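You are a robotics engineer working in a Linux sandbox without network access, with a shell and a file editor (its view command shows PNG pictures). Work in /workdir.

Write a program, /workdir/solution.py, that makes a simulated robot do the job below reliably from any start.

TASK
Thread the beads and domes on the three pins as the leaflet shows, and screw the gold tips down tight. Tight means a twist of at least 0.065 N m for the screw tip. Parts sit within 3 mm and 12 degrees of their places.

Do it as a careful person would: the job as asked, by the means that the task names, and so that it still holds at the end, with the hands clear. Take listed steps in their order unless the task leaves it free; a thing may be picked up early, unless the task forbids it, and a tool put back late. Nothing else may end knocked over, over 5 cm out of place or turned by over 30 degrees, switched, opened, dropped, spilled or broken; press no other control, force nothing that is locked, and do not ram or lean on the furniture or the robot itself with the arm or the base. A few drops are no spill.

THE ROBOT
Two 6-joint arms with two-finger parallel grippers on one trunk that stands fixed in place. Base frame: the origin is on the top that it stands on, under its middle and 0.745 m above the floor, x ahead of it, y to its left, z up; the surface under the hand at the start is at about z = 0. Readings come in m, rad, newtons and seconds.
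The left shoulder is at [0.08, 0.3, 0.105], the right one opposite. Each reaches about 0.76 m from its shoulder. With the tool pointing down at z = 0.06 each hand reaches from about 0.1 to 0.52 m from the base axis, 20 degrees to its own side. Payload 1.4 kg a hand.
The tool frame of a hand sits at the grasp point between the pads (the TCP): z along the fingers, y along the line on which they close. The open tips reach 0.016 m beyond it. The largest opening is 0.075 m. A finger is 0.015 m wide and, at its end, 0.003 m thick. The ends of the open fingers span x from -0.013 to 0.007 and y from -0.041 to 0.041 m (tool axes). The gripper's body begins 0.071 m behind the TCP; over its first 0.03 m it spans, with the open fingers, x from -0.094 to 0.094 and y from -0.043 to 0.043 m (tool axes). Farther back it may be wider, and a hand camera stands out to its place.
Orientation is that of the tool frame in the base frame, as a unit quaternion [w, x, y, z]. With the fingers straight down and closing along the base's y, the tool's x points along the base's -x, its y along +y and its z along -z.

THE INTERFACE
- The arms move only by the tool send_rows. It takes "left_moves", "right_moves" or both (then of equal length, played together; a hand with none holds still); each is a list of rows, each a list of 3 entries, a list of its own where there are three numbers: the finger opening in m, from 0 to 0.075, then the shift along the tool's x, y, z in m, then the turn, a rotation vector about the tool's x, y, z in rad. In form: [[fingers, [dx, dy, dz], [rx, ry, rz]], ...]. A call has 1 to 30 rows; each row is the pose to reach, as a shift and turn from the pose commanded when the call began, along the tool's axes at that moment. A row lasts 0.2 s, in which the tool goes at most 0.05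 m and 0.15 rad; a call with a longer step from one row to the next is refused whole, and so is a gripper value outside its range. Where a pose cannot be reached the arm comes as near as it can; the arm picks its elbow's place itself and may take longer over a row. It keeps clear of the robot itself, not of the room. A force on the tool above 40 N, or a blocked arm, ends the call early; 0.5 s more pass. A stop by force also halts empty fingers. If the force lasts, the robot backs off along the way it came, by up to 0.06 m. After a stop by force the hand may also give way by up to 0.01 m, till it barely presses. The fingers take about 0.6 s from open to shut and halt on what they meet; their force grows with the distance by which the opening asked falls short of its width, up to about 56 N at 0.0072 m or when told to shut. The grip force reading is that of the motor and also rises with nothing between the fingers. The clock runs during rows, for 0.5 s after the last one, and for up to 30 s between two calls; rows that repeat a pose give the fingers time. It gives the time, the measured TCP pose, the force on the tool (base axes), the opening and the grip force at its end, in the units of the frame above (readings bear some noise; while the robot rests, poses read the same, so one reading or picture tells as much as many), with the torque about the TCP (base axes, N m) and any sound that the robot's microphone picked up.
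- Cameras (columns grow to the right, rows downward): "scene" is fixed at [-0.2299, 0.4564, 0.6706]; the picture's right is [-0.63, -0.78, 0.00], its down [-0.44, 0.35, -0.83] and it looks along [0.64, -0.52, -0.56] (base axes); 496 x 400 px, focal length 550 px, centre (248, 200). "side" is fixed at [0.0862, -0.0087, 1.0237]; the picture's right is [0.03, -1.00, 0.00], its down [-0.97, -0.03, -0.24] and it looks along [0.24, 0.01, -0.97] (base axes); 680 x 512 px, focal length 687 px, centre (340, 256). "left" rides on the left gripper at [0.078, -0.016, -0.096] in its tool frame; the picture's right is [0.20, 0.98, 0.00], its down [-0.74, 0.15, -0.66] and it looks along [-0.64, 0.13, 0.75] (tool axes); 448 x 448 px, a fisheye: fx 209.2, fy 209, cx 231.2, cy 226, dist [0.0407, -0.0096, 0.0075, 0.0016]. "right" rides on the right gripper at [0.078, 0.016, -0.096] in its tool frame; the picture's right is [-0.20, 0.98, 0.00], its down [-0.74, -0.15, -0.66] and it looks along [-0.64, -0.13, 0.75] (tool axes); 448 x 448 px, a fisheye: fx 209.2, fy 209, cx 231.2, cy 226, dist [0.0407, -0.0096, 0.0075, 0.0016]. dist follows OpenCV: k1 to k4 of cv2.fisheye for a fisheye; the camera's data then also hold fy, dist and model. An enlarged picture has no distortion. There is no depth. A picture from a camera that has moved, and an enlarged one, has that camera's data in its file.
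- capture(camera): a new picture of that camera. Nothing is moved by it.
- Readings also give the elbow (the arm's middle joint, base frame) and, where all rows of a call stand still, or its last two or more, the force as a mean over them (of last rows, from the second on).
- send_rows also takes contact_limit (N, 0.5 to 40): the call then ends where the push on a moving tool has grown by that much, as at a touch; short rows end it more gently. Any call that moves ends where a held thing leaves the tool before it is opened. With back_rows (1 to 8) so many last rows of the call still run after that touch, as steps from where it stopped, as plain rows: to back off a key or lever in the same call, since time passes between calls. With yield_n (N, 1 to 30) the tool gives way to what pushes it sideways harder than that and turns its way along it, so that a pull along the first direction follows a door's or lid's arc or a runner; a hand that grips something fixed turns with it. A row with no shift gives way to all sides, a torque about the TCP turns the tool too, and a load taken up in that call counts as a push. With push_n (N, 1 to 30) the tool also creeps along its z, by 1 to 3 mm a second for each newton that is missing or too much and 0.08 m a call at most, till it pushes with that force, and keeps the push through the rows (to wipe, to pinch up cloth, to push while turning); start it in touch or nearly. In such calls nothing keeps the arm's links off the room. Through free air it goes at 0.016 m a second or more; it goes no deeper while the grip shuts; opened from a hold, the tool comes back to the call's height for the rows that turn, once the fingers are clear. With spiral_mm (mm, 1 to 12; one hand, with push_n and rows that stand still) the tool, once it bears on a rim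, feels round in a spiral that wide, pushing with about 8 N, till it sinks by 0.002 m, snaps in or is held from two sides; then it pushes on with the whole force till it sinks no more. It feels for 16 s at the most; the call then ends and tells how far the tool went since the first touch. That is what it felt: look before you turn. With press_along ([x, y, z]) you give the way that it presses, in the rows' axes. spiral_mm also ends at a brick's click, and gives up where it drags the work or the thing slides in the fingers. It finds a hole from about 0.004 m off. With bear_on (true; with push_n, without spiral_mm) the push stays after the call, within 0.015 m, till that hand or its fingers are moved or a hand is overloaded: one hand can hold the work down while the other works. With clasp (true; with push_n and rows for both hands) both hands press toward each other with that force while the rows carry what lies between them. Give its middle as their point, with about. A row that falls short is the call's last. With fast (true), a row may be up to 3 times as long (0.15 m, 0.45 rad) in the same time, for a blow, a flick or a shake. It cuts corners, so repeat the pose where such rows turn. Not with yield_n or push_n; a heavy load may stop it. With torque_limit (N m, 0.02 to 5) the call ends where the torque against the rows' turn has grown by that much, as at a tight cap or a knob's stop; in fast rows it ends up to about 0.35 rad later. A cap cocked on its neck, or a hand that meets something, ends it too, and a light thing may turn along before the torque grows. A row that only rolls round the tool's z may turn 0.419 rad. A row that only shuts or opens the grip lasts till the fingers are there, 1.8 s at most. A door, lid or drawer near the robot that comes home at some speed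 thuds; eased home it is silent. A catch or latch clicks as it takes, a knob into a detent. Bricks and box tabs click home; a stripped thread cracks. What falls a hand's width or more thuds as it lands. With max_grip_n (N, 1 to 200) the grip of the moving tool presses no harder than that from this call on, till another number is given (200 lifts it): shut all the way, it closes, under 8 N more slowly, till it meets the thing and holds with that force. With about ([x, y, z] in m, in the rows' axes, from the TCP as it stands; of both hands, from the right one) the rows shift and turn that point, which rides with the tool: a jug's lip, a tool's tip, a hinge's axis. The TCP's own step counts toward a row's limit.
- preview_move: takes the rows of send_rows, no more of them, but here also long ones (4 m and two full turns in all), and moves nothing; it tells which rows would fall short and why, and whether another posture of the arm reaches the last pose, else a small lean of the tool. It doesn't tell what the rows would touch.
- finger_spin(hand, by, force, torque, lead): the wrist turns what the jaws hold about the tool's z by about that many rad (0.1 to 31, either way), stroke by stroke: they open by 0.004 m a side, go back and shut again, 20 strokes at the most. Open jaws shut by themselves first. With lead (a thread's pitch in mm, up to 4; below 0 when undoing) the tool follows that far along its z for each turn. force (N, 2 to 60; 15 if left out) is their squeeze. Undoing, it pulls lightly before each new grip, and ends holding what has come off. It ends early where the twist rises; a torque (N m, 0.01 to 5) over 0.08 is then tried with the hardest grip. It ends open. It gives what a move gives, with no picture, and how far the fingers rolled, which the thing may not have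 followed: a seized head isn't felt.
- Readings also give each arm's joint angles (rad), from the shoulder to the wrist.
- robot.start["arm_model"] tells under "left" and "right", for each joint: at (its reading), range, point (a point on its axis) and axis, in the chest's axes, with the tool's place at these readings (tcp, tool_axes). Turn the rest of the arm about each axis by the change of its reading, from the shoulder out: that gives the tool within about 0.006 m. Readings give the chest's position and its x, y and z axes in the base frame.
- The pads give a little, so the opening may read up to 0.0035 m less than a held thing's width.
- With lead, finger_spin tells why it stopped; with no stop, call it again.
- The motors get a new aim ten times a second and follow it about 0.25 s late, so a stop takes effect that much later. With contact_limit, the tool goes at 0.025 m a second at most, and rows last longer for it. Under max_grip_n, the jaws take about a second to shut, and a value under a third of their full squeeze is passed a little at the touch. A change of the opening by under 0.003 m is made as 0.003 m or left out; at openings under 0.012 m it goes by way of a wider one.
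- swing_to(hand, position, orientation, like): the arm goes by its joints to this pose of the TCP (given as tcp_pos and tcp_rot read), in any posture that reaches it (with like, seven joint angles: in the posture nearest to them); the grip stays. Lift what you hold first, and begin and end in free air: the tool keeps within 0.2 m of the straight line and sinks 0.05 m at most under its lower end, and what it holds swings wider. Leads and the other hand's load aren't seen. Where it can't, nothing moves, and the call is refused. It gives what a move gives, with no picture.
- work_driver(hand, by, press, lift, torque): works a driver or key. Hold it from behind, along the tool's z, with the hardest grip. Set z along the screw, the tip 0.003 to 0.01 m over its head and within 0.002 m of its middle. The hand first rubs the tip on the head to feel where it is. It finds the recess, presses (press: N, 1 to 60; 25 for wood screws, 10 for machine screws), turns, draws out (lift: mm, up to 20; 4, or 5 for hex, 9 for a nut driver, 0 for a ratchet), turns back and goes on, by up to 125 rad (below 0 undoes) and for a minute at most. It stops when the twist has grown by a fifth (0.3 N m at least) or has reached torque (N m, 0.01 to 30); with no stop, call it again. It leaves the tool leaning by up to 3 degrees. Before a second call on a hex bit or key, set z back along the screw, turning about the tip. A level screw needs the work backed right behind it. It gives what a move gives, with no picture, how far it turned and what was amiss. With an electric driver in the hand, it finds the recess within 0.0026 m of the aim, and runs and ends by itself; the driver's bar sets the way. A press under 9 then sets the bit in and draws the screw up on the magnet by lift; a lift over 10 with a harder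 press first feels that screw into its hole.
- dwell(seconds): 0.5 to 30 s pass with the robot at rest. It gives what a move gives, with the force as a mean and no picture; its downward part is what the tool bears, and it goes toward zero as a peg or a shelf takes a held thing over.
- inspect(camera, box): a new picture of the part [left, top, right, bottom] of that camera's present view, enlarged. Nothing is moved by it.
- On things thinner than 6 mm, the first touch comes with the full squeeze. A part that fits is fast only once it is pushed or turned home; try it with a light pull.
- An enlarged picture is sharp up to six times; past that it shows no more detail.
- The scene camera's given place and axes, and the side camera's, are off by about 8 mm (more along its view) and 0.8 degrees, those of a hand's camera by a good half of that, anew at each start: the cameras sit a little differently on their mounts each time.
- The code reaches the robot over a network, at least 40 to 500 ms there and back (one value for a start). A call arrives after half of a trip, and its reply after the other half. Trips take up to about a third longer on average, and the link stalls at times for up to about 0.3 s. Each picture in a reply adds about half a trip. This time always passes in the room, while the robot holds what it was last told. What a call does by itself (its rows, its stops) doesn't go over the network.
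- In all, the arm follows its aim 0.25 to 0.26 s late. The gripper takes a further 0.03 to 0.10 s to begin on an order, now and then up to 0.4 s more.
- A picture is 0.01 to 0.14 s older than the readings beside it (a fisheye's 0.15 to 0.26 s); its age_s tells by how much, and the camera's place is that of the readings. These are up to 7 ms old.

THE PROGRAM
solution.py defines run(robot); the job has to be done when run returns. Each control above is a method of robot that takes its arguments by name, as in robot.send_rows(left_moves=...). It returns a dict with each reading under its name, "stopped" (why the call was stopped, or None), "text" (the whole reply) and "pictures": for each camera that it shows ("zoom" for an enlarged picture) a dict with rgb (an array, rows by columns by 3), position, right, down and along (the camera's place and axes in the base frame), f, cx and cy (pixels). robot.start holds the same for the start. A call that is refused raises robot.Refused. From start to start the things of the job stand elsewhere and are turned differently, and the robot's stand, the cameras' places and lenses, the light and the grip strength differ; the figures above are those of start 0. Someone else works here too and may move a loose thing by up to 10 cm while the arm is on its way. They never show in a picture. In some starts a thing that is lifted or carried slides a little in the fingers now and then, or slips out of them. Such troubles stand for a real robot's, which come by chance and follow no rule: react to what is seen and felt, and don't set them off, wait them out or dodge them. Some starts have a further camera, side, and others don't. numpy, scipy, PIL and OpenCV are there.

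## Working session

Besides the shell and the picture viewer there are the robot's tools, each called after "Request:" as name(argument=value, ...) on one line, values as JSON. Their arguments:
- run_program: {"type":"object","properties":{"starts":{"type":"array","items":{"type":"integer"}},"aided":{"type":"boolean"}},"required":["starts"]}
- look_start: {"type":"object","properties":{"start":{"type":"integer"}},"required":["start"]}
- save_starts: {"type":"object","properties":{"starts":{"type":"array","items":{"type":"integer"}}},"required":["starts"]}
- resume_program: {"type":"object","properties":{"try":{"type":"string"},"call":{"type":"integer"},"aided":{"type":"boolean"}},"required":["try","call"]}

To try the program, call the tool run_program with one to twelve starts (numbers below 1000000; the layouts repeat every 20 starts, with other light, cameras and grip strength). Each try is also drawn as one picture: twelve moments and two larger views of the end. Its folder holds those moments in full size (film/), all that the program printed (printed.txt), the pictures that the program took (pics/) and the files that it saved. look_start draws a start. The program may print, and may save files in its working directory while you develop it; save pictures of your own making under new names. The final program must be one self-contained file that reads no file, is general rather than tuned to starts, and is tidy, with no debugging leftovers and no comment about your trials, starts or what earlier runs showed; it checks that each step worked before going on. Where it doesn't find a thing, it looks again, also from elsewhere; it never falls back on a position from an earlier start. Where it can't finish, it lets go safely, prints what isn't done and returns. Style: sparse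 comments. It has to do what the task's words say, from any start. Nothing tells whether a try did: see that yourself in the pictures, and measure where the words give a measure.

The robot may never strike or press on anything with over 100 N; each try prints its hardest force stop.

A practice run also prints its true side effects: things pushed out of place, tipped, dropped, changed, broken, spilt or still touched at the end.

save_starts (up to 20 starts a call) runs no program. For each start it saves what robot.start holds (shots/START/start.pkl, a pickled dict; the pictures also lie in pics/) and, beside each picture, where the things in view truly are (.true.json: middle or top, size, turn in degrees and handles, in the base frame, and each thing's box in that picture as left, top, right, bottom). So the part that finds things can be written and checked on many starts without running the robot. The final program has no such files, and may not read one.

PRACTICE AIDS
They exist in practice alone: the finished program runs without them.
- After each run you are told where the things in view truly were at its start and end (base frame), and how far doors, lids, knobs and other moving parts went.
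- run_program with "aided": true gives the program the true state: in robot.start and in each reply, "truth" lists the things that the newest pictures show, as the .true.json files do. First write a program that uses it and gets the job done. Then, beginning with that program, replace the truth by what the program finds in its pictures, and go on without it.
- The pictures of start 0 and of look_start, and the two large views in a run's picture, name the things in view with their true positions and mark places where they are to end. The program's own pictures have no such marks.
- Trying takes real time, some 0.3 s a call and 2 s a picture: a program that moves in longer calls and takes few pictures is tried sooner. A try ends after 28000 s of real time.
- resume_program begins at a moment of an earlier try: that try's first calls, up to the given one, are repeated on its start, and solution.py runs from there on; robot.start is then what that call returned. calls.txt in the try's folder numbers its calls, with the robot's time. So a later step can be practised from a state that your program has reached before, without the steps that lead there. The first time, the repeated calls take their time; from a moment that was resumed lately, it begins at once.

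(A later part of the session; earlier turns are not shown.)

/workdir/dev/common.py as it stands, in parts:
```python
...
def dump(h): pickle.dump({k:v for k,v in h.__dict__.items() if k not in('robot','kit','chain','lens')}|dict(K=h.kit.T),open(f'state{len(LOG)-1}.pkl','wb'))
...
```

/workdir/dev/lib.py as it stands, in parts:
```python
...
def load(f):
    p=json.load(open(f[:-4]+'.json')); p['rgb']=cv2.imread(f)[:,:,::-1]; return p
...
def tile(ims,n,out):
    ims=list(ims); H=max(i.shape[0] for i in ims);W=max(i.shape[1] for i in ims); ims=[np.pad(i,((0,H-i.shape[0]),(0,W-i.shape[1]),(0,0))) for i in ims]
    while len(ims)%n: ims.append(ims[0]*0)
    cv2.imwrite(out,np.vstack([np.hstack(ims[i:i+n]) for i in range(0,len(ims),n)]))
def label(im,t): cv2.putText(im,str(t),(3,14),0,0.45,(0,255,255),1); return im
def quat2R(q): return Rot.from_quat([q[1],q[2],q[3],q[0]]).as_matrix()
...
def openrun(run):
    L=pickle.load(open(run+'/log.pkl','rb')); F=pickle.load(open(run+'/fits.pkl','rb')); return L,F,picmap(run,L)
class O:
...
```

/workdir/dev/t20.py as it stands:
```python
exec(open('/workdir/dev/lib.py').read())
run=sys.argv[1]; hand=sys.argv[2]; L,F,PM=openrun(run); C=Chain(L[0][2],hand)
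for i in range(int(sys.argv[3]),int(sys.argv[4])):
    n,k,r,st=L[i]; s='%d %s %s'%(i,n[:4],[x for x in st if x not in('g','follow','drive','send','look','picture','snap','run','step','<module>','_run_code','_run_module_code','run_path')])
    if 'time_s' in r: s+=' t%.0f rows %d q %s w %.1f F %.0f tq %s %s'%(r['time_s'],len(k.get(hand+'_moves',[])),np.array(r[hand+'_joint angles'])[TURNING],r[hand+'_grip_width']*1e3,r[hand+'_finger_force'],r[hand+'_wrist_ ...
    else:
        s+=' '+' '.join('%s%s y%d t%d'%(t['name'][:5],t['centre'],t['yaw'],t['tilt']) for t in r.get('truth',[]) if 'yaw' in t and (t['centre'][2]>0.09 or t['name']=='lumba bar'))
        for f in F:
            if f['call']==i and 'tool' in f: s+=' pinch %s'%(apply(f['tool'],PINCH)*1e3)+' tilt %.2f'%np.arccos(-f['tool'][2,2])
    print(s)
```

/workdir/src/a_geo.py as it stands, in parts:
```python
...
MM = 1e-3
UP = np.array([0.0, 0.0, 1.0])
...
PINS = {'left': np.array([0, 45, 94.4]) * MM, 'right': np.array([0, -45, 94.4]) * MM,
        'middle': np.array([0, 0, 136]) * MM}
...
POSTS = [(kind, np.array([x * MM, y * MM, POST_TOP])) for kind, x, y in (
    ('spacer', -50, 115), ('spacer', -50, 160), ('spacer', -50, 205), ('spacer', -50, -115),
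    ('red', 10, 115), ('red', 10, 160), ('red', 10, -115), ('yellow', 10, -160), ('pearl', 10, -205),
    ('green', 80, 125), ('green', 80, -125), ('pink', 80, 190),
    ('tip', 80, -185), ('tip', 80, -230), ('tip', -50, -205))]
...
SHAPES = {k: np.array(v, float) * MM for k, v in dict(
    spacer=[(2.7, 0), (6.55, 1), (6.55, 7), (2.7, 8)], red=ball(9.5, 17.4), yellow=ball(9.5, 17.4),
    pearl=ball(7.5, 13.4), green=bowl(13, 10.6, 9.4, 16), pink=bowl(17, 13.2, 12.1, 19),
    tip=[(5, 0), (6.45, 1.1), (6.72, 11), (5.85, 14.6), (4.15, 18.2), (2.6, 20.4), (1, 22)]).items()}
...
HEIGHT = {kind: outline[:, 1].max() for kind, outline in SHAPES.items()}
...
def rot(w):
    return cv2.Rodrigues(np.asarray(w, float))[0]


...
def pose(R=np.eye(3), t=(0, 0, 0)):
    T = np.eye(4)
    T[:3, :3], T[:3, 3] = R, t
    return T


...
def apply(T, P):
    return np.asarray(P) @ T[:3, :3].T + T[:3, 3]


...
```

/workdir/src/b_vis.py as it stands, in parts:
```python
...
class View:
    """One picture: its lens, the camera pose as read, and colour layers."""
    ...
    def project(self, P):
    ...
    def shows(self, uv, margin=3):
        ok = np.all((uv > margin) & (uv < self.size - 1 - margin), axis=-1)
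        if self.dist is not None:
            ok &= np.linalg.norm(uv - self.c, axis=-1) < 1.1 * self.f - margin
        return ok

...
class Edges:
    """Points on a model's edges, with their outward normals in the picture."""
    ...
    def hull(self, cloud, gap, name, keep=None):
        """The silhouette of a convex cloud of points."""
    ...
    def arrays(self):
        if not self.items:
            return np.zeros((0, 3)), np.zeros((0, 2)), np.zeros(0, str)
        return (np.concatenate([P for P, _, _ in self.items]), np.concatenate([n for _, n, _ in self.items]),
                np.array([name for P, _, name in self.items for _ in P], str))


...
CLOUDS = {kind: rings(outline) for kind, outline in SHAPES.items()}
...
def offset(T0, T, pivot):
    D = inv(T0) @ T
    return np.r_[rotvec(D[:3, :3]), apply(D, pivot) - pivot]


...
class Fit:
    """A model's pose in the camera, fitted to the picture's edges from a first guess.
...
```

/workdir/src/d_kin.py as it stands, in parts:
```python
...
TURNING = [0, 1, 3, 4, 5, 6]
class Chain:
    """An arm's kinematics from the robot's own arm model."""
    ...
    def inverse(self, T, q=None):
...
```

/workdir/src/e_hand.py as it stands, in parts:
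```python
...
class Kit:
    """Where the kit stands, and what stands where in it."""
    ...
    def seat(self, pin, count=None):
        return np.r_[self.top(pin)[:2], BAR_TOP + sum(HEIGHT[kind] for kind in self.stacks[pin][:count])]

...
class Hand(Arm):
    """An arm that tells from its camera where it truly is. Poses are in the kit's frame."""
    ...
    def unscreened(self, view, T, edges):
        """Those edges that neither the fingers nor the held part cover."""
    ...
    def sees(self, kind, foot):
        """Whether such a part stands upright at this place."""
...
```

```bash
cd /workdir; python3 dev/t20.py runs/020_start137 left 258 317 | cut -c1-210
```

```text
258 capt ['screw', 'centre']  pinch [  0.95 -45.4   98.79] tilt 0.30
259 send ['screw', 'grip'] t458 rows 2 q [0.67 0.35 1.46 1.35 1.84 1.54] w 12.1 F 40 tq [-0.07, -0.04, -0.09] 
260 send ['screw', 'twist', 'go'] t459 rows 28 q [0.67 0.32 1.5  1.28 1.83 1.35] w 12.1 F 40 tq [-0.1, -0.08, -0.15] row 4 (left hand): the torque grew by the amount 
261 send ['screw', 'twist', 'grip'] t460 rows 2 q [0.67 0.32 1.49 1.31 1.84 1.41] w 22.1 F 0 tq [-0.03, -0.01, -0.06] 
262 send ['screw', 'go'] t462 rows 5 q [0.67 0.34 1.48 1.31 1.84 1.49] w 21.9 F 0 tq [-0.08, -0.01, -0.08] 
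263 capt ['screw', 'centre']  pinch [  0.13 -45.23  96.24] tilt 0.29
264 send ['screw', 'centre', 'shift', 'trim'] t463 rows 3 q [0.67 0.34 1.48 1.33 1.84 1.55] w 22.1 F 0 tq [-0.02, -0.06, -0.04] 
265 send ['screw', 'centre', 'shift', 'trim'] t465 rows 3 q [0.67 0.34 1.46 1.35 1.84 1.6 ] w 22.1 F 0 tq [-0.05, -0.06, -0.03] 
266 send ['screw', 'centre', 'shift', 'trim'] t466 rows 3 q [0.67 0.36 1.44 1.39 1.84 1.66] w 22.1 F 0 tq [-0.01, -0.01, -0.1] 
267 send ['screw', 'centre', 'shift', 'trim'] t467 rows 3 q [0.67 0.37 1.43 1.41 1.84 1.72] w 22.1 F 0 tq [-0.02, -0.06, -0.03] 
268 send ['screw', 'centre', 'shift', 'trim'] t468 rows 3 q [0.67 0.39 1.41 1.43 1.83 1.78] w 22.1 F 0 tq [0.01, -0.06, -0.06] 
269 send ['screw', 'centre', 'shift', 'trim'] t469 rows 3 q [0.67 0.39 1.4  1.45 1.83 1.84] w 22.1 F 0 tq [-0.02, -0.02, -0.07] 
270 send ['screw', 'centre', 'shift', 'trim'] t471 rows 3 q [0.67 0.39 1.39 1.46 1.83 1.89] w 22.1 F 0 tq [0.0, -0.07, -0.04] 
271 capt ['screw', 'centre']  pinch [  3.04 -47.79 101.69] tilt 0.30
272 send ['screw', 'centre', 'shift', 'trim'] t472 rows 3 q [0.67 0.42 1.38 1.51 1.83 1.95] w 22.1 F 0 tq [-0.04, -0.06, -0.08] 
273 send ['screw', 'centre', 'shift', 'trim'] t473 rows 3 q [0.67 0.42 1.36 1.52 1.83 2.  ] w 22.1 F 0 tq [0.03, -0.04, -0.08] 
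274 send ['screw', 'centre', 'shift', 'trim'] t474 rows 3 q [0.67 0.42 1.36 1.52 1.83 2.01] w 22.1 F 0 tq [0.0, -0.08, -0.08] 
275 send ['screw', 'centre', 'shift', 'trim'] t475 rows 3 q [0.67 0.42 1.36 1.52 1.82 2.03] w 22.1 F 0 tq [0.01, -0.07, -0.05] 
276 send ['screw', 'centre', 'shift', 'trim'] t476 rows 3 q [0.67 0.42 1.36 1.52 1.82 2.04] w 22.1 F 0 tq [-0.03, -0.06, -0.01] 
277 send ['screw', 'centre', 'shift', 'trim'] t478 rows 3 q [0.66 0.42 1.36 1.52 1.82 2.04] w 22.1 F 0 tq [0.0, -0.04, -0.03] 
278 send ['screw', 'centre', 'shift', 'trim'] t478 rows 3 q [0.66 0.42 1.36 1.52 1.82 2.04] w 22.1 F 0 tq [0.04, -0.05, -0.02] 
279 capt ['screw', 'centre']  pinch [  2.85 -44.53  99.57] tilt 0.31
280 send ['screw', 'centre', 'shift', 'trim'] t480 rows 3 q [0.66 0.42 1.36 1.52 1.81 2.05] w 22.1 F 0 tq [0.02, -0.03, -0.01] 
281 send ['screw', 'centre', 'shift', 'trim'] t481 rows 3 q [0.66 0.42 1.36 1.52 1.81 2.05] w 22.1 F 0 tq [0.05, 0.06, -0.03] 
282 send ['screw', 'centre', 'shift', 'trim'] t482 rows 3 q [0.66 0.42 1.36 1.52 1.81 2.05] w 22.1 F 0 tq [-0.01, 0.0, -0.01] 
283 send ['screw', 'centre', 'shift', 'trim'] t483 rows 3 q [0.66 0.42 1.37 1.52 1.81 2.05] w 22.1 F 0 tq [0.02, -0.01, -0.01] 
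284 send ['screw', 'centre', 'shift', 'trim'] t484 rows 3 q [0.66 0.42 1.38 1.52 1.8  2.05] w 22.1 F 1 tq [0.07, 0.01, -0.08] 
285 send ['screw', 'centre', 'shift', 'trim'] t485 rows 3 q [0.66 0.4  1.39 1.52 1.8  2.05] w 22.1 F 0 tq [0.06, 0.0, 0.02] 
286 send ['screw', 'centre', 'shift', 'trim'] t486 rows 3 q [0.66 0.4  1.4  1.51 1.79 2.05] w 22.1 F 0 tq [0.08, 0.02, -0.05] 
287 capt ['screw', 'centre']  pinch [ -3.57 -43.17  96.94] tilt 0.29
288 send ['screw', 'centre', 'shift', 'trim'] t487 rows 3 q [0.66 0.39 1.42 1.5  1.79 2.05] w 22.1 F 0 tq [0.04, 0.04, -0.02] 
289 send ['screw', 'centre', 'shift', 'trim'] t488 rows 3 q [0.66 0.39 1.43 1.49 1.8  2.05] w 21.9 F 0 tq [0.01, -0.01, -0.04] 
290 send ['screw', 'centre', 'shift', 'trim'] t490 rows 3 q [0.66 0.37 1.43 1.48 1.8  2.05] w 22.1 F 0 tq [0.04, 0.04, -0.05] 
291 send ['screw', 'centre', 'shift', 'trim'] t491 rows 3 q [0.66 0.37 1.44 1.47 1.8  2.05] w 22.1 F 0 tq [0.03, 0.05, -0.02] 
292 send ['screw', 'centre', 'shift', 'trim'] t492 rows 3 q [0.66 0.36 1.45 1.46 1.8  2.05] w 22.1 F 0 tq [0.05, 0.02, -0.01] 
293 send ['screw', 'centre', 'shift', 'trim'] t493 rows 3 q [0.66 0.36 1.46 1.45 1.8  2.05] w 22.1 F 0 tq [0.06, 0.02, -0.05] 
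294 send ['screw', 'centre', 'shift', 'trim'] t494 rows 3 q [0.65 0.35 1.47 1.44 1.8  2.05] w 22.1 F 0 tq [0.05, -0.03, 0.01] 
295 capt ['screw', 'centre']  pinch [ -2.08 -43.05  99.72] tilt 0.27
296 send ['screw', 'centre', 'shift', 'trim'] t496 rows 3 q [0.66 0.35 1.47 1.43 1.8  2.05] w 22.1 F 0 tq [0.05, 0.02, -0.06] 
297 send ['screw', 'centre', 'shift', 'trim'] t497 rows 3 q [0.65 0.35 1.48 1.42 1.79 2.05] w 22.1 F 0 tq [0.04, 0.02, -0.03] 
298 send ['screw', 'centre', 'shift', 'trim'] t498 rows 3 q [0.65 0.33 1.49 1.41 1.79 2.05] w 22.1 F 0 tq [0.05, 0.0, -0.05] 
299 send ['screw', 'centre', 'shift', 'trim'] t499 rows 3 q [0.65 0.33 1.49 1.4  1.79 2.05] w 22.1 F 0 tq [0.06, -0.04, -0.04] 
300 capt ['screw', 'centre']  pinch [ -0.71 -45.32  98.38] tilt 0.25
301 send ['screw', 'grip'] t501 rows 2 q [0.65 0.33 1.5  1.4  1.78 2.05] w 12.2 F 39 tq [0.09, 0.07, -0.03] 
302 send ['screw', 'twist', 'go'] t502 rows 27 q [0.65 0.33 1.5  1.4  1.78 2.05] w 12.2 F 39 tq [0.16, 0.08, -0.05] 
303 send ['screw', 'twist', 'grip'] t507 rows 24 q [ 0.6   0.23  1.64  1.07  1.29 -0.83] w 21.9 F 0 tq [-0.01, -0.06, 0.05] 
304 send ['screw', 'go'] t510 rows 30 q [ 0.6   0.35  1.46  1.44  1.24 -2.03] w 21.9 F 0 tq [-0.06, -0.03, 0.05] 
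305 send ['screw', 'go'] t513 rows 13 q [ 0.6   0.23  1.64  1.07  1.28 -0.89] w 21.9 F 0 tq [0.05, 0.08, -0.06] 
306 capt ['screw', 'centre']  pinch [ -0.18 -42.07  96.38] tilt 0.34
307 send ['screw', 'centre', 'shift', 'trim'] t516 rows 21 q [ 0.58  0.36  1.43  1.5   1.2  -2.03] w 22.1 F 1 tq [-0.04, -0.01, 0.04] 
308 send ['screw', 'centre', 'shift', 'trim'] t517 rows 11 q [ 0.59  0.36  1.43  1.5   1.2  -2.04] w 21.9 F 0 tq [-0.01, -0.02, 0.05] 
309 send ['screw', 'centre', 'shift', 'trim'] t518 rows 3 q [ 0.59  0.37  1.43  1.5   1.22 -2.05] w 21.9 F 0 tq [-0.03, -0.02, 0.04] 
310 send ['screw', 'centre', 'shift', 'trim'] t519 rows 3 q [ 0.59  0.37  1.43  1.5   1.22 -2.05] w 21.9 F 0 tq [-0.02, -0.05, 0.05] 
311 send ['screw', 'centre', 'shift', 'trim'] t520 rows 3 q [ 0.6   0.37  1.43  1.5   1.22 -2.05] w 21.9 F 0 tq [-0.04, -0.05, 0.05] 
312 send ['screw', 'centre', 'shift', 'trim'] t521 rows 3 q [ 0.6   0.37  1.43  1.49  1.24 -2.05] w 21.9 F 0 tq [-0.03, -0.06, 0.0] 
313 send ['screw', 'centre', 'shift', 'trim'] t522 rows 3 q [ 0.61  0.37  1.43  1.5   1.24 -2.05] w 22.1 F 0 tq [-0.05, -0.04, 0.05] 
314 capt ['screw', 'centre']  pinch [ -6.21 -42.64 101.2 ] tilt 0.34
315 send ['back_off', 'grip'] t524 rows 2 q [ 0.61  0.37  1.43  1.5   1.24 -2.05] w 22.1 F 0 tq [-0.06, -0.01, 0.04] 
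316 send ['finish', 'back_off', 'grip'] t524 rows 2 q [ 0.61  0.37  1.43  1.5   1.24 -2.05] w 22.1 F 0 tq [-0.02, -0.07, 0.08] 
```

```bash
cd /workdir; python3 dev/t20.py runs/020_start139 right 690 730 | cut -c1-200
```

```text
690 send ['screw', 'twist', 'go'] t1274 rows 21 q [0.86 0.63 0.89 1.51 1.82 1.02] w 12.0 F 38 tq [-0.04, 0.0, 0.06] 
691 send ['screw', 'twist', 'grip'] t1275 rows 2 q [0.85 0.62 0.9  1.51 1.82 1.06] w 22.0 F 0 tq [-0.02, 0.07, 0.03] 
692 send ['screw', 'go'] t1280 rows 22 q [ 0.81  0.65  0.85  1.52  1.29 -0.99] w 22.0 F 0 tq [0.03, -0.05, -0.06] 
693 capt ['screw', 'centre']  pinch [ -0.43  -0.64 140.58] tilt 0.31
694 send ['screw', 'grip'] t1282 rows 2 q [ 0.81  0.61  0.93  1.46  1.3  -0.94] w 12.0 F 41 tq [-0.05, 0.05, 0.04] 
695 send ['screw', 'twist', 'go'] t1287 rows 22 q [0.86 0.64 0.88 1.52 1.82 1.01] w 12.0 F 41 tq [-0.07, -0.03, 0.04] 
696 send ['screw', 'twist', 'grip'] t1288 rows 2 q [0.85 0.64 0.88 1.51 1.83 1.06] w 22.0 F 0 tq [0.04, 0.0, 0.04] 
697 send ['screw', 'go'] t1293 rows 22 q [ 0.81  0.64  0.86  1.52  1.3  -0.99] w 22.0 F 0 tq [-0.02, -0.07, -0.04] 
698 capt ['screw', 'centre']  pinch [ -0.14  -1.56 140.11] tilt 0.30
699 send ['screw', 'grip'] t1294 rows 2 q [ 0.81  0.61  0.93  1.46  1.3  -0.94] w 12.0 F 38 tq [-0.06, 0.0, 0.05] 
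700 send ['screw', 'twist', 'go'] t1300 rows 22 q [0.86 0.64 0.88 1.51 1.82 1.01] w 12.0 F 38 tq [-0.04, 0.0, 0.08] 
701 send ['screw', 'twist', 'grip'] t1301 rows 2 q [0.85 0.63 0.89 1.51 1.82 1.06] w 22.2 F 0 tq [-0.01, 0.03, 0.07] 
702 send ['screw', 'go'] t1306 rows 22 q [ 0.81  0.65  0.85  1.52  1.29 -1.  ] w 22.0 F 0 tq [-0.02, -0.06, -0.03] 
703 capt ['screw', 'centre']  pinch [  1.6    2.14 140.83] tilt 0.31
704 send ['screw', 'centre', 'shift', 'trim'] t1307 rows 3 q [ 0.81  0.62  0.92  1.47  1.3  -0.95] w 22.0 F 0 tq [0.01, 0.04, 0.06] 
705 send ['screw', 'centre', 'shift', 'trim'] t1308 rows 3 q [ 0.81  0.57  0.98  1.43  1.32 -0.9 ] w 22.0 F 0 tq [0.01, 0.08, 0.07] 
706 send ['screw', 'centre', 'shift', 'trim'] t1310 rows 3 q [ 0.81  0.54  1.04  1.37  1.33 -0.84] w 22.0 F 1 tq [-0.03, 0.12, 0.03] 
707 send ['screw', 'centre', 'shift', 'trim'] t1311 rows 3 q [ 0.81  0.5   1.09  1.3   1.34 -0.79] w 22.0 F 0 tq [-0.05, 0.05, 0.1] 
708 capt ['screw', 'centre']  pinch [  0.77  -1.56 142.58] tilt 0.36
709 send ['screw', 'grip'] t1313 rows 2 q [ 0.81  0.48  1.14  1.27  1.34 -0.74] w 12.5 F 36 tq [-0.01, 0.1, 0.07] 
710 send ['screw', 'twist', 'go'] t1319 rows 19 q [0.86 0.63 0.89 1.51 1.82 1.01] w 12.0 F 34 tq [0.0, -0.02, 0.15] 
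711 send ['screw', 'twist', 'grip'] t1320 rows 2 q [0.86 0.63 0.89 1.51 1.83 1.06] w 22.2 F 0 tq [0.05, 0.03, 0.07] 
712 send ['screw', 'go'] t1325 rows 21 q [ 0.81  0.63  0.87  1.52  1.29 -1.  ] w 22.0 F 0 tq [-0.02, -0.08, -0.03] 
713 capt ['screw', 'centre']  pinch [ -0.16  -2.67 141.55] tilt 0.31
714 send ['screw', 'grip'] t1326 rows 2 q [ 0.81  0.6   0.94  1.46  1.3  -0.95] w 12.3 F 36 tq [-0.04, 0.06, 0.11] 
715 send ['screw', 'twist', 'go'] t1333 rows 22 q [0.86 0.63 0.89 1.51 1.82 1.01] w 12.3 F 36 tq [-0.04, 0.03, 0.08] 
716 send ['screw', 'twist', 'grip'] t1334 rows 2 q [0.86 0.62 0.91 1.5  1.82 1.06] w 22.2 F 0 tq [-0.04, 0.04, 0.07] 
717 send ['screw', 'go'] t1339 rows 22 q [ 0.81  0.64  0.87  1.52  1.29 -1.  ] w 22.2 F 0 tq [-0.01, -0.09, -0.03] 
718 capt ['screw', 'centre']  pinch [ -0.5    0.03 140.22] tilt 0.30
719 send ['screw', 'grip'] t1341 rows 2 q [ 0.81  0.61  0.93  1.46  1.29 -0.95] w 12.0 F 39 tq [-0.08, 0.06, 0.05] 
720 send ['screw', 'twist', 'go'] t1347 rows 22 q [0.85 0.64 0.88 1.51 1.82 1.01] w 12.0 F 38 tq [0.03, -0.05, 0.09] 
721 send ['screw', 'twist', 'grip'] t1348 rows 2 q [0.85 0.63 0.89 1.5  1.82 1.06] w 22.0 F 0 tq [-0.06, 0.06, 0.04] 
722 send ['screw', 'go'] t1353 rows 22 q [ 0.81  0.64  0.87  1.52  1.29 -1.  ] w 22.0 F 0 tq [-0.02, -0.07, -0.06] 
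723 capt ['screw', 'centre']  pinch [ -0.35  -0.93 140.99] tilt 0.31
724 send ['screw', 'grip'] t1355 rows 2 q [ 0.81  0.61  0.93  1.46  1.29 -0.95] w 12.0 F 39 tq [-0.02, 0.02, 0.2] 
725 send ['screw', 'twist', 'go'] t1360 rows 22 q [0.86 0.64 0.88 1.52 1.82 1.01] w 12.0 F 39 tq [-0.08, -0.06, 0.08] 
726 send ['screw', 'twist', 'grip'] t1361 rows 2 q [0.86 0.64 0.88 1.51 1.83 1.06] w 22.0 F 1 tq [0.05, 0.0, 0.03] 
727 send ['screw', 'go'] t1366 rows 21 q [ 0.81  0.64  0.87  1.52  1.29 -1.  ] w 22.0 F 0 tq [-0.06, -0.07, -0.07] 
728 capt ['screw', 'centre']  pinch [  0.05  -1.78 141.49] tilt 0.31
729 send ['screw', 'grip'] t1368 rows 2 q [ 0.81  0.61  0.93  1.47  1.3  -0.96] w 12.0 F 40 tq [0.01, 0.0, 0.24] 
```

```bash
cd /workdir; cat > dev/t31.py <<'E'
exec(open('/workdir/dev/lib.py').read())
for run in sorted(glob.glob('runs/%s_start*'%sys.argv[1]))[:int(sys.argv[2])]:
    L,F,PM=openrun(run); last=L[0][2]
    for i,(n,k,r,st) in enumerate(L[1:],1):
        if n=='swing_to':
            h=k['hand']
            print(run[-3:],i,st[-2],'dt %.2f'%(r['time_s']-last['time_s']),'dq',np.array(r[h+'_joint angles'])[TURNING]-np.array(last[h+'_joint angles'])[TURNING],(np.array(r[h+'_tcp_pos'])-last[h+'_tcp_pos'])*1e3, 'w %.1f->%.1f'%(last[h+'_grip_width']*1e3,r[h+'_grip_width']*1e3),[l for l in r['text'].split('\n') if not l.startswith(('left_','right_','chest','time_s','head'))])
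        if 'time_s' in r: last=r
E
python3 dev/t31.py 020 2
```

```text
132 1 begin dt 1.60 dq [-0.02 -0.64  0.22  0.03 -0.05 -0.19] [-98.    7.4 120.4] w 75.0->75.0 []
132 6 begin dt 1.30 dq [-0.02 -0.65  0.27 -0.   -0.04 -0.18] [-100.3   -6.9  112.1] w 75.0->75.0 []
132 31 choose dt 0.80 dq [0. 0. 0. 0. 0. 0.] [-0.2  0.9 -0.5] w 35.0->35.0 []
132 100 choose dt 0.90 dq [ 0.  0.  0.  0.  0. -0.] [0.1 0.1 0. ] w 25.0->25.0 []
132 158 choose dt 0.80 dq [ 0. -0.  0.  0.  0.  0.] [0.  0.1 0. ] w 30.5->30.5 []
132 276 park dt 0.90 dq [-0.01 -0.01  0.    0.    0.01  0.02] [-2.3 -2.1  2.4] w 25.0->25.0 []
132 389 park dt 0.80 dq [-0.03 -0.06  0.03  0.01  0.    0.03] [-14.4  -4.    4.1] w 25.0->25.0 []
132 391 choose dt 0.90 dq [ 0.  0. -0.  0. -0.  0.] [0.  0.1 0.1] w 38.0->38.0 []
132 414 choose dt 0.80 dq [-0.  0.  0.  0.  0.  0.] [-0.1 -0.3  0. ] w 25.0->25.0 []
132 477 choose dt 0.80 dq [ 0.    0.01 -0.01  0.    0.    0.  ] [ 1.7 -0.2  0.2] w 25.5->25.5 []
132 550 choose dt 0.90 dq [ 0.  0. -0.  0.  0.  0.] [0.5 0.  0.3] w 27.0->27.0 []
132 661 park dt 0.90 dq [-0.01 -0.03  0.01  0.    0.01  0.02] [-5.9 -3.2  2.6] w 25.0->25.0 []
133 1 begin dt 1.60 dq [-0.02 -0.64  0.25  0.01 -0.04 -0.19] [-99.4   7.4 113.7] w 75.1->75.1 []
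133 6 begin dt 1.20 dq [-0.02 -0.65  0.28 -0.02 -0.04 -0.19] [-97.2  -6.8 109.4] w 75.1->75.1 []
133 35 choose dt 0.80 dq [ 0.  0.  0. -0.  0.  0.] [-0.4  0.1 -0.7] w 35.0->35.0 []
133 88 choose dt 0.90 dq [0. 0. 0. 0. 0. 0.] [ 0.5 -0.2 -0.9] w 25.5->25.5 []
133 140 choose dt 0.80 dq [0. 0. 0. 0. 0. 0.] [0. 0. 0.] w 30.6->30.6 []
133 267 park dt 0.90 dq [-0.01 -0.02  0.    0.    0.    0.03] [-2.5 -1.6  3.1] w 25.2->25.2 []
133 378 park dt 0.90 dq [-0.02 -0.04  0.01  0.03  0.01  0.04] [-11.8  -2.7   7.5] w 25.2->25.2 []
133 380 choose dt 0.80 dq [-0.  0.  0.  0. -0. -0.] [0.  0.2 0. ] w 38.1->38.1 []
133 405 choose dt 0.80 dq [0. 0. 0. 0. 0. 0.] [0. 0. 0.] w 25.2->25.2 []
133 450 park dt 0.80 dq [0. 0. 0. 0. 0. 0.] [0. 0. 0.] w 13.9->13.9 []
133 476 choose dt 0.90 dq [ 0.  0.  0.  0.  0. -0.] [ 0.1  0.1 -0.1] w 25.2->25.2 []
133 560 choose dt 0.90 dq [0. 0. 0. 0. 0. 0.] [0. 0. 0.] w 26.9->26.9 []
133 664 park dt 0.90 dq [-0.01 -0.06  0.02  0.01  0.02  0.05] [-11.1  -2.    7.5] w 25.2->25.2 []
```

```bash
cd /workdir; cat > dev/t32.py <<'E'
exec(open('/workdir/dev/lib.py').read())
run=sys.argv[1]; h=sys.argv[2]; L,F,PM=openrun(run); C=Chain(L[0][2],h); aim=None
print(C.range.T)
for i,(n,k,r,st) in enumerate(L):
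    if n=='swing_to' and k['hand']==h: aim=pose(quat2R(k['orientation']),k['position'])
    if n=='send_rows' and h+'_moves' in k and aim is not None:
        Ts=[aim@pose(rot(m[2]),m[1]) for m in k[h+'_moves']]; aim=Ts[-1]
        read=pose(quat2R(r[h+'_tcp_rot']),r[h+'_tcp_pos'])
        if r['stopped']: aim=read
        if int(sys.argv[3])<=i<int(sys.argv[4]):
            q=np.array(r[h+'_joint angles'])[TURNING]; Q=np.array([C.inverse(T,q) for T in Ts])
            print(i,st[-4:-1],'j4max %.3f last %.3f'%(Q[:,3].max(),Q[-1,3]),'read-cmd',((q-Q[-1])*1e3).round().astype(int),'j4 %.3f'%q[3],'OOR'*('out of reach' in r['text']),'STOP'*bool(r['stopped']))
E
python3 dev/t32.py runs/020_start139 right 598 660
```

```text
[[-2.58 -1.54  0.03 -1.54  0.03 -2.06]
 [ 3.02  2.06  3.05  1.54  3.11  2.06]]
599 ['go', 'follow', 'drive'] j4max 0.946 last 0.946 read-cmd [  0  25  18 -11   2   1] j4 0.935  
601 ['go', 'follow', 'drive'] j4max 1.448 last 1.448 read-cmd [  0 -13  10  -8   2   7] j4 1.440  
603 ['go', 'follow', 'drive'] j4max 1.399 last 1.347 read-cmd [  5  24  -9  11 -11 -10] j4 1.358  
605 ['shift', 'trim', 'drive'] j4max 1.382 last 1.369 read-cmd [ 4  0  4 -4  1  0] j4 1.365  
607 ['thread', 'sink', 'drive'] j4max 1.362 last 1.362 read-cmd [  3 -33   0   5   3   2] j4 1.367  
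609 ['go', 'follow', 'drive'] j4max 1.549 last 1.549 read-cmd [ -4 -32  40 -24 -20 -15] j4 1.525  
610 ['twist', 'grip', 'drive'] j4max 1.523 last 1.523 read-cmd [ 0 -1  2  2 -1  0] j4 1.525  
612 ['go', 'follow', 'drive'] j4max 1.549 last 1.549 read-cmd [  7 -33  49 -31  13  13] j4 1.518  
614 ['screw', 'grip', 'drive'] j4max 1.514 last 1.514 read-cmd [ 4 -1  2  4  2  1] j4 1.518  
615 ['go', 'follow', 'drive'] j4max 1.547 last 1.547 read-cmd [ -4 -33  33 -22 -14 -12] j4 1.525  
616 ['twist', 'grip', 'drive'] j4max 1.520 last 1.520 read-cmd [-1  1 -1  5 -1  0] j4 1.525  
617 ['go', 'follow', 'drive'] j4max 1.545 last 1.545 read-cmd [  5 -29  35 -20  12   8] j4 1.525  
619 ['screw', 'grip', 'drive'] j4max 1.525 last 1.525 read-cmd [ 0 -5  9 -1  1  2] j4 1.524  
620 ['go', 'follow', 'drive'] j4max 1.538 last 1.538 read-cmd [ -6 -28  25 -18 -19 -15] j4 1.520  
621 ['twist', 'grip', 'drive'] j4max 1.521 last 1.521 read-cmd [ 1 -1  3  1  1 -1] j4 1.522  
622 ['go', 'follow', 'drive'] j4max 1.554 last 1.554 read-cmd [  5 -39  56 -41  13  14] j4 1.513  
624 ['screw', 'grip', 'drive'] j4max 1.513 last 1.513 read-cmd [ 2 -4  7  0  2  3] j4 1.513  
625 ['go', 'follow', 'drive'] j4max 1.538 last 1.538 read-cmd [ -2 -33  30 -27 -12 -14] j4 1.511  
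626 ['twist', 'grip', 'drive'] j4max 1.511 last 1.511 read-cmd [ 0 -4  6  0 -1 -1] j4 1.511  
627 ['go', 'follow', 'drive'] j4max 1.559 last 1.559 read-cmd [  3 -41  60 -39  16  13] j4 1.520  
629 ['screw', 'grip', 'drive'] j4max 1.522 last 1.522 read-cmd [ 2 -7 12 -4  1  0] j4 1.518  
630 ['go', 'follow', 'drive'] j4max 1.541 last 1.541 read-cmd [ -4 -32  27 -17 -12 -12] j4 1.524  
631 ['twist', 'grip', 'drive'] j4max 1.527 last 1.527 read-cmd [ 0 -8 11 -3 -1  1] j4 1.524  
632 ['go', 'follow', 'drive'] j4max 1.566 last 1.566 read-cmd [  6 -46  70 -51  12  16] j4 1.515  
634 ['screw', 'grip', 'drive'] j4max 1.521 last 1.521 read-cmd [  2 -10  13  -4   2   1] j4 1.517  
635 ['go', 'follow', 'drive'] j4max 1.553 last 1.553 read-cmd [ -6 -43  45 -33 -17 -13] j4 1.520  
636 ['twist', 'grip', 'drive'] j4max 1.524 last 1.524 read-cmd [-1 -7 11 -4 -1  1] j4 1.520  
637 ['go', 'follow', 'drive'] j4max 1.576 last 1.576 read-cmd [  6 -48  73 -65  25  92] j4 1.511 OOR 
639 ['screw', 'grip', 'drive'] j4max 1.516 last 1.516 read-cmd [  3 -15  26 -24   5  55] j4 1.492  
640 ['go', 'follow', 'drive'] j4max 1.552 last 1.552 read-cmd [ -3 -47  49 -28  -7  46] j4 1.524  
641 ['twist', 'grip', 'drive'] j4max 1.526 last 1.526 read-cmd [ 1 -8 12 -2  2 51] j4 1.524  
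642 ['go', 'follow', 'drive'] j4max 1.581 last 1.581 read-cmd [  6 -55  89 -68  22  72] j4 1.513  
644 ['screw', 'grip', 'drive'] j4max 1.518 last 1.518 read-cmd [  4 -19  30 -27   9  57] j4 1.491  
645 ['go', 'follow', 'drive'] j4max 1.555 last 1.555 read-cmd [ -1 -52  56 -30  -5  47] j4 1.525  
646 ['twist', 'grip', 'drive'] j4max 1.533 last 1.533 read-cmd [ 0 -9 15 -8  2 48] j4 1.525  
647 ['go', 'follow', 'drive'] j4max 1.591 last 1.591 read-cmd [  5 -60  97 -78  24  76] j4 1.513  
649 ['screw', 'grip', 'drive'] j4max 1.519 last 1.519 read-cmd [  3 -18  31 -27   8  54] j4 1.492  
650 ['go', 'follow', 'drive'] j4max 1.553 last 1.553 read-cmd [ -2 -51  52 -29  -3  48] j4 1.524  
651 ['twist', 'grip', 'drive'] j4max 1.527 last 1.527 read-cmd [ 0 -7 12 -5  4 50] j4 1.522  
652 ['go', 'follow', 'drive'] j4max 1.596 last 1.596 read-cmd [  6 -64 101 -78  26  73] j4 1.518  
654 ['screw', 'grip', 'drive'] j4max 1.527 last 1.527 read-cmd [  4 -14  29 -30   8  56] j4 1.497  
655 ['go', 'follow', 'drive'] j4max 1.552 last 1.552 read-cmd [ -4 -53  54 -30 -10  44] j4 1.522  
656 ['twist', 'grip', 'drive'] j4max 1.528 last 1.528 read-cmd [  1 -10  13  -6   6  46] j4 1.522  
657 ['go', 'follow', 'drive'] j4max 1.602 last 1.602 read-cmd [  5 -69 112 -84  21  70] j4 1.518  
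659 ['screw', 'grip', 'drive'] j4max 1.525 last 1.525 read-cmd [  2 -13  25 -24   8  54] j4 1.501  
```

```bash
cd /workdir; grep -E "sees pearl|pearl is not" runs/020_start*/notes.txt | cut -c1-120; cat > dev/t33.py <<'E'
exec(open('/workdir/dev/lib.py').read())
import re
ims=[]
for run in sorted(glob.glob('runs/020_start*')):
    cs=[int(l.split()[0]) for l in open(run+'/notes.txt') if 'sees pearl False' in l or 'pearl is not' in l]
    if not cs: continue
    L,F,PM=openrun(run)
    for c in cs:
        v=View(load(PM[c])); k=330/v.size[0]
        im=cv2.resize(v.rgb[:,:,::-1].astype(np.uint8),None,fx=k,fy=k,interpolation=cv2.INTER_CUBIC)
        for f in F:
            if f['call']==c and 'P' in f and f['names'][0]=='pearl':
                for u,h in zip(v.project(apply(f['T'],f['P'])),f['hit']): cv2.circle(im,tuple(int(x) for x in ((u+0.5)*k-0.5)*16),int(8*k),(0,255,0) if h else (255,0,255),-1,cv2.LINE_AA,4)
        ims.append(label(im,run[-3:]+' %d'%c))
tile(ims,4,'/workdir/viz/a.png')
E
rm -f viz/a.png; python3 dev/t33.py
```

```text
runs/020_start132/notes.txt:444 t=866   sees pearl False 0.37/34 [0.0 -0.2 -0.1]
runs/020_start132/notes.txt:447 t=870   sees pearl True 0.62/56 [-0.4 -0.1 -0.4]
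runs/020_start132/notes.txt:475 t=906   sees pearl True 0.87/74 [-0.1 0.0 0.1]
runs/020_start133/notes.txt:432 t=842   sees pearl False 0.42/39 [0.1 -0.2 -0.1]
runs/020_start133/notes.txt:435 t=846   sees pearl True 0.57/52 [-0.0 -0.0 -0.2]
runs/020_start133/notes.txt:447 t=865 TROUBLE the pearl is not seen in the right hand
runs/020_start133/notes.txt:474 t=902   sees pearl True 0.77/68 [-0.4 0.1 -0.0]
runs/020_start134/notes.txt:438 t=857   sees pearl True 0.49/45 [-0.1 -0.2 -0.1]
runs/020_start134/notes.txt:458 t=882   sees pearl True 0.78/70 [-0.5 0.1 -0.1]
runs/020_start135/notes.txt:419 t=814   sees pearl False 0.46/46 [0.1 0.0 0.0]
runs/020_start135/notes.txt:422 t=816   sees pearl True 0.57/56 [-0.1 0.0 -0.1]
runs/020_start135/notes.txt:452 t=852   sees pearl True 0.75/69 [-0.5 0.3 0.0]
runs/020_start136/notes.txt:443 t=984   sees pearl False 0.42/42 [0.1 0.0 -0.0]
runs/020_start136/notes.txt:446 t=988   sees pearl True 0.58/56 [0.0 -0.1 -0.2]
runs/020_start136/notes.txt:471 t=1027   sees pearl True 0.78/73 [-0.2 0.0 0.1]
runs/020_start138/notes.txt:437 t=838   sees pearl False 0.24/22 [-0.1 -0.1 -0.1]
runs/020_start138/notes.txt:440 t=841   sees pearl True 0.49/44 [0.0 -0.0 -0.1]
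runs/020_start138/notes.txt:465 t=871   sees pearl True 0.72/64 [-0.4 0.1 -0.2]
runs/020_start139/notes.txt:478 t=898   sees pearl False 0.48/46 [0.0 -0.1 -0.3]
runs/020_start139/notes.txt:481 t=901   sees pearl True 0.58/56 [0.1 -0.1 -0.2]
runs/020_start139/notes.txt:507 t=932   sees pearl True 0.83/75 [-0.4 -0.0 0.1]
runs/020_start140/notes.txt:473 t=846   sees pearl True 0.52/48 [0.1 -0.0 -0.0]
runs/020_start140/notes.txt:492 t=868   sees pearl True 0.74/67 [-0.2 0.4 0.0]
runs/020_start141/notes.txt:484 t=950   sees pearl True 0.71/63 [-0.0 -0.0 -0.0]
runs/020_start141/notes.txt:511 t=985   sees pearl True 0.71/60 [-0.2 -0.0 -0.1]
runs/020_start144/notes.txt:432 t=1008   sees pearl True 0.54/52 [0.0 -0.0 -0.1]
runs/020_start144/notes.txt:461 t=1052   sees pearl True 0.77/71 [-0.1 -0.1 0.1]
runs/020_start151/notes.txt:444 t=915   sees pearl True 0.57/50 [0.0 -0.0 -0.0]
runs/020_start151/notes.txt:472 t=951   sees pearl True 0.81/71 [-0.1 0.4 0.2]
```

View /workdir/viz/a.png

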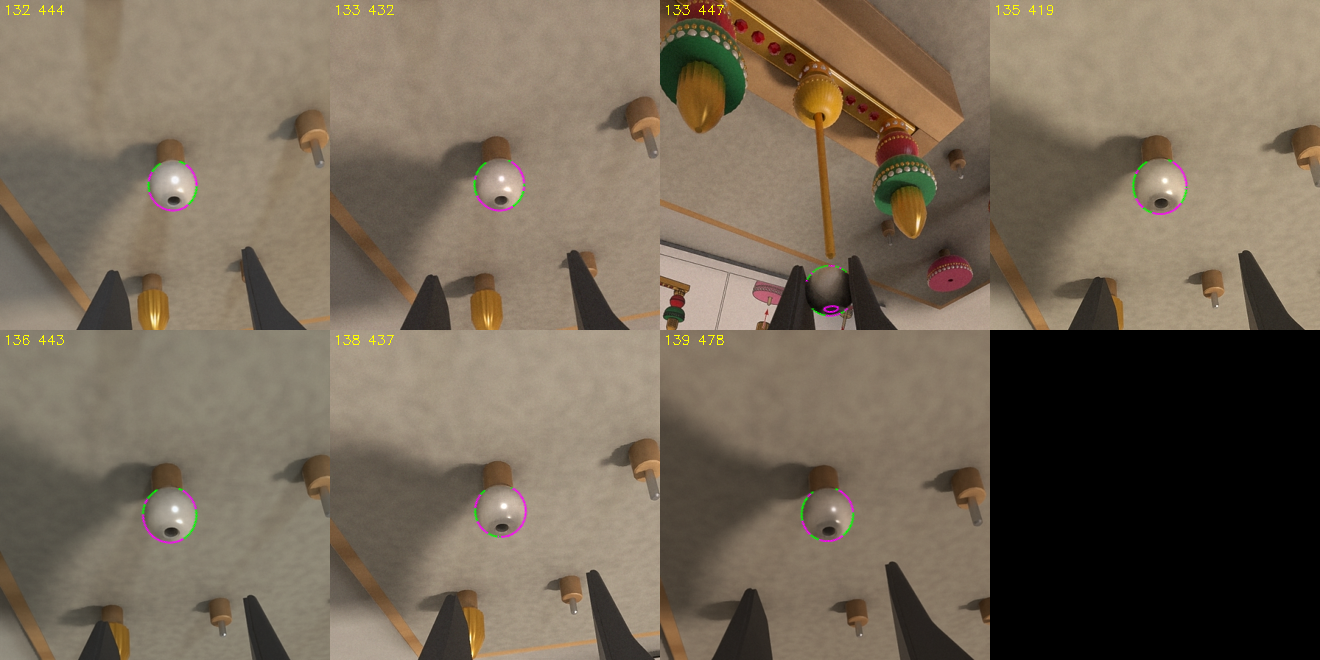

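```bash
cd /workdir; cat > dev/t34.py <<'E'
exec(open('/workdir/dev/lib.py').read())
# collect pearl 'sees' cases
cases=[]
for run in sorted(glob.glob('runs/020_start*')):
    L,F,PM=openrun(run)
    for j,f in enumerate(F):
        if 'sees' in f['by']:
            g=next(x for x in F[j::-1] if 'waiting' in x)
            cases.append(dict(run=run,call=f['call'],pic=PM[f['call']],T=f['T0'],kind=f['names'][0],P=f['P'],share=f['share'],waiting=g['waiting'],stacks=g['stacks'],mount=g['mount'],width=g['width'],slid=g['kslid']))
pickle.dump(cases,open('viz/sees.pkl','wb')); print(len(cases))
for k in SHAPES: print(k,np.sort([c['share'] for c in cases if c['kind']==k])[:12])
E
python3 dev/t34.py
```

```text
348
spacer [0.63 0.68 0.76 0.76 0.77 0.77 0.77 0.78 0.79 0.79 0.79 0.79]
red [0.55 0.6  0.61 0.66 0.68 0.71 0.74 0.75 0.75 0.75 0.75 0.76]
yellow [0.64 0.67 0.67 0.68 0.69 0.71 0.72 0.72 0.72 0.73 0.73 0.73]
pearl [0.24 0.37 0.42 0.42 0.46 0.48 0.49 0.49 0.52 0.54 0.57 0.57]
green [0.69 0.71 0.71 0.75 0.75 0.76 0.77 0.78 0.79 0.79 0.81 0.81]
pink [0.72 0.74 0.85 0.86 0.86 0.86 0.87 0.87 0.88 0.88 0.89 0.9 ]
tip [0.58 0.6  0.61 0.65 0.65 0.66 0.68 0.69 0.69 0.7  0.71 0.71]
```

```bash
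cd /workdir; cat > dev/t35.py <<'E'
exec(open('/workdir/dev/lib.py').read())
cases=pickle.load(open('viz/sees.pkl','rb'))
def test(v,c,kind,foot,floor):
    h=O(dict(width=c['width'],held=None,mount=c['mount']))
    def edges(T):
        e=Edges(v,T); e.hull(CLOUDS[kind]+foot,2,kind,lambda P:P[:,2]>foot[2]+2*MM)
        return Hand.unscreened(h,v,T,e.arrays())
    f=Fit(v,c['T'],edges,None,foot,[1e-5]*3+[0.5*MM]*3,(5,2),score=any_change,floor=floor)
    return f.share if np.linalg.norm(offset(c['T'],f.T,foot)[3:])<2*MM else 0
floors=(0.1,0.06,0.04,0.025)
R={}
for c in cases:
    v=View(load(c['pic'])); kit=Kit(); kit.stacks=c['stacks']; kit.slid=c['slid']
    places=[p for _,p in POSTS]+[kit.seat(p) for p in PINS]
    foot=min(places,key=lambda p:np.linalg.norm(p[:2]-c['P'].mean(0)[:2]))
    onpin=foot[2]>0.03
    R.setdefault((c['kind'],onpin,1),[]).append([test(v,c,c['kind'],foot,f) for f in floors])
    negs=[p for _,p in POSTS if not any(np.allclose(p,w) for _,w in c['waiting'])]
    if onpin and c['kind']!='tip': negs.append(foot+UP*HEIGHT[c['kind']])
    for p in negs:
        for kind in {'pearl',c['kind']}:
            if v.shows(v.project(apply(c['T'],CLOUDS[kind]+p)),8).all():
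                R.setdefault((kind,p[2]>0.03,0),[]).append([test(v,c,kind,p,f) for f in floors])
for k in sorted(R):
    a=np.array(R[k]); print(k,len(a),'min' if k[2] else 'max',a.min(0) if k[2] else a.max(0),'pct',np.percentile(a,10 if k[2] else 90,axis=0),'med',np.median(a,0))
E
python3 dev/t35.py
```

```text
(np.str_('green'), np.False_, 0) 4 max [0.2  0.2  0.28 0.58] pct [0.14 0.14 0.21 0.46] med [0.   0.   0.03 0.17]
(np.str_('green'), np.False_, 1) 24 min [0.69 0.69 0.69 0.7 ] pct [0.72 0.73 0.73 0.73] med [0.81 0.81 0.81 0.81]
(np.str_('green'), np.True_, 0) 24 max [0.1  0.16 0.22 0.37] pct [0.09 0.1  0.18 0.29] med [0.01 0.02 0.1  0.22]
(np.str_('green'), np.True_, 1) 24 min [0.85 0.85 0.85 0.85] pct [0.89 0.89 0.89 0.89] med [0.92 0.92 0.92 0.92]
('pearl', np.False_, 0) 323 max [0.46 0.57 0.6  0.71] pct [0.1  0.12 0.2  0.46] med [0.03 0.04 0.06 0.18]
(np.str_('pearl'), np.False_, 1) 17 min [0.24 0.61 0.72 0.81] pct [0.4  0.75 0.84 0.89] med [0.52 0.82 0.9  0.94]
('pearl', np.True_, 0) 138 max [0.4  0.41 0.44 0.55] pct [0.22 0.25 0.29 0.38] med [0.07 0.11 0.17 0.26]
(np.str_('pearl'), np.True_, 1) 11 min [0.72 0.8  0.84 0.85] pct [0.74 0.82 0.84 0.88] med [0.77 0.85 0.88 0.89]
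(np.str_('pink'), np.False_, 0) 40 max [0.17 0.22 0.4  0.57] pct [0.13 0.17 0.21 0.4 ] med [0.05 0.08 0.13 0.25]
(np.str_('pink'), np.False_, 1) 11 min [0.86 0.85 0.85 0.85] pct [0.86 0.86 0.86 0.86] med [0.88 0.88 0.88 0.88]
(np.str_('pink'), np.True_, 0) 11 max [0.14 0.16 0.23 0.38] pct [0.13 0.15 0.21 0.28] med [0.08 0.1  0.13 0.24]
(np.str_('pink'), np.True_, 1) 11 min [0.72 0.73 0.73 0.73] pct [0.8  0.8  0.81 0.81] med [0.9 0.9 0.9 0.9]
(np.str_('red'), np.False_, 0) 42 max [0.21 0.24 0.39 0.6 ] pct [0.15 0.18 0.23 0.43] med [0.06 0.06 0.08 0.25]
(np.str_('red'), np.False_, 1) 35 min [0.66 0.67 0.64 0.65] pct [0.75 0.75 0.76 0.76] med [0.8  0.81 0.81 0.8 ]
(np.str_('red'), np.True_, 0) 35 max [0.16 0.21 0.29 0.45] pct [0.13 0.19 0.22 0.34] med [0.1  0.13 0.18 0.23]
(np.str_('red'), np.True_, 1) 35 min [0.57 0.57 0.58 0.58] pct [0.7  0.7  0.71 0.7 ] med [0.85 0.86 0.86 0.87]
(np.str_('spacer'), np.False_, 0) 72 max [0.15 0.15 0.37 0.59] pct [0.05 0.07 0.13 0.42] med [0.   0.   0.01 0.2 ]
(np.str_('spacer'), np.False_, 1) 46 min [0.78 0.78 0.78 0.78] pct [0.84 0.86 0.86 0.86] med [0.92 0.93 0.93 0.93]
(np.str_('spacer'), np.True_, 0) 46 max [0.3  0.35 0.35 0.44] pct [0.22 0.25 0.27 0.39] med [0.1  0.13 0.17 0.24]
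(np.str_('spacer'), np.True_, 1) 46 min [0.66 0.73 0.76 0.76] pct [0.76 0.78 0.82 0.82] med [0.84 0.85 0.86 0.88]
(np.str_('tip'), np.False_, 0) 104 max [0.49 0.54 0.55 0.6 ] pct [0.08 0.13 0.23 0.47] med [0.   0.   0.04 0.19]
(np.str_('tip'), np.False_, 1) 34 min [0.8 0.8 0.8 0.8] pct [0.81 0.81 0.81 0.81] med [0.86 0.86 0.86 0.86]
(np.str_('tip'), np.True_, 1) 32 min [0.56 0.56 0.56 0.58] pct [0.64 0.63 0.62 0.61] med [0.74 0.73 0.73 0.72]
(np.str_('yellow'), np.False_, 0) 24 max [0.19 0.19 0.23 0.45] pct [0.15 0.15 0.18 0.32] med [0.   0.   0.   0.03]
(np.str_('yellow'), np.False_, 1) 11 min [0.64 0.64 0.65 0.64] pct [0.67 0.67 0.67 0.67] med [0.71 0.71 0.72 0.72]
(np.str_('yellow'), np.True_, 0) 11 max [0.17 0.23 0.31 0.37] pct [0.16 0.21 0.25 0.35] med [0.14 0.18 0.21 0.28]
(np.str_('yellow'), np.True_, 1) 11 min [0.69 0.72 0.72 0.72] pct [0.69 0.72 0.73 0.73] med [0.75 0.74 0.76 0.75]
```

```bash
cd /workdir; cat > dev/t36.py <<'E'
exec(open('/workdir/dev/lib.py').read())
R={}; K=[]
for run in sorted(glob.glob('runs/019_start*')+glob.glob('runs/020_start*')):
    F=pickle.load(open(run+'/fits.pkl','rb'))
    for f in F:
        if 'held0' in f and 'hit' in f:
            R.setdefault(f['held'][0],[]).append((f['share'],f['hit'][f['names']!='hole'].mean(),f['count']))
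        if 'waiting' in f: K.append((f['share'],f['count']))
for k,a in R.items():
    a=np.array(a); print(k,len(a),np.sort(a[:,0])[:5],np.sort(a[:,1])[:5],np.sort(a[:,2])[:5])
K=np.array(K); print(len(K),np.sort(K[:,0])[:20],np.sort(K[:,1])[:20])
E
python3 dev/t36.py
```

```text
spacer 359 [0.74 0.74 0.82 0.85 0.85] [0.74 0.74 0.82 0.85 0.85] [28. 28. 28. 28. 29.]
red 268 [0.66 0.67 0.74 0.76 0.77] [0.69 0.71 0.75 0.78 0.79] [46. 47. 53. 54. 55.]
green 301 [0.78 0.8  0.84 0.84 0.85] [0.77 0.83 0.83 0.84 0.85] [101. 104. 104. 104. 104.]
tip 246 [0.66 0.68 0.68 0.68 0.7 ] [0.66 0.68 0.68 0.68 0.7 ] [33. 34. 34. 34. 34.]
yellow 56 [0.65 0.67 0.69 0.74 0.75] [0.7  0.73 0.73 0.75 0.76] [44. 49. 52. 52. 54.]
pearl 76 [0.4  0.49 0.52 0.53 0.53] [0.62 0.65 0.67 0.67 0.68] [25. 31. 31. 31. 32.]
pink 65 [0.73 0.77 0.78 0.79 0.87] [0.71 0.76 0.76 0.77 0.85] [105. 105. 108. 109. 109.]
3750 [0.29 0.41 0.56 0.59 0.59 0.61 0.62 0.63 0.63 0.64 0.64 0.64 0.64 0.64 0.64 0.65 0.65 0.65 0.65 0.65] [ 74. 146. 149. 173. 175. 176. 179. 181. 182. 182. 184. 186. 188. 190. 190. 190. 192. 192. 192. 193.]
```

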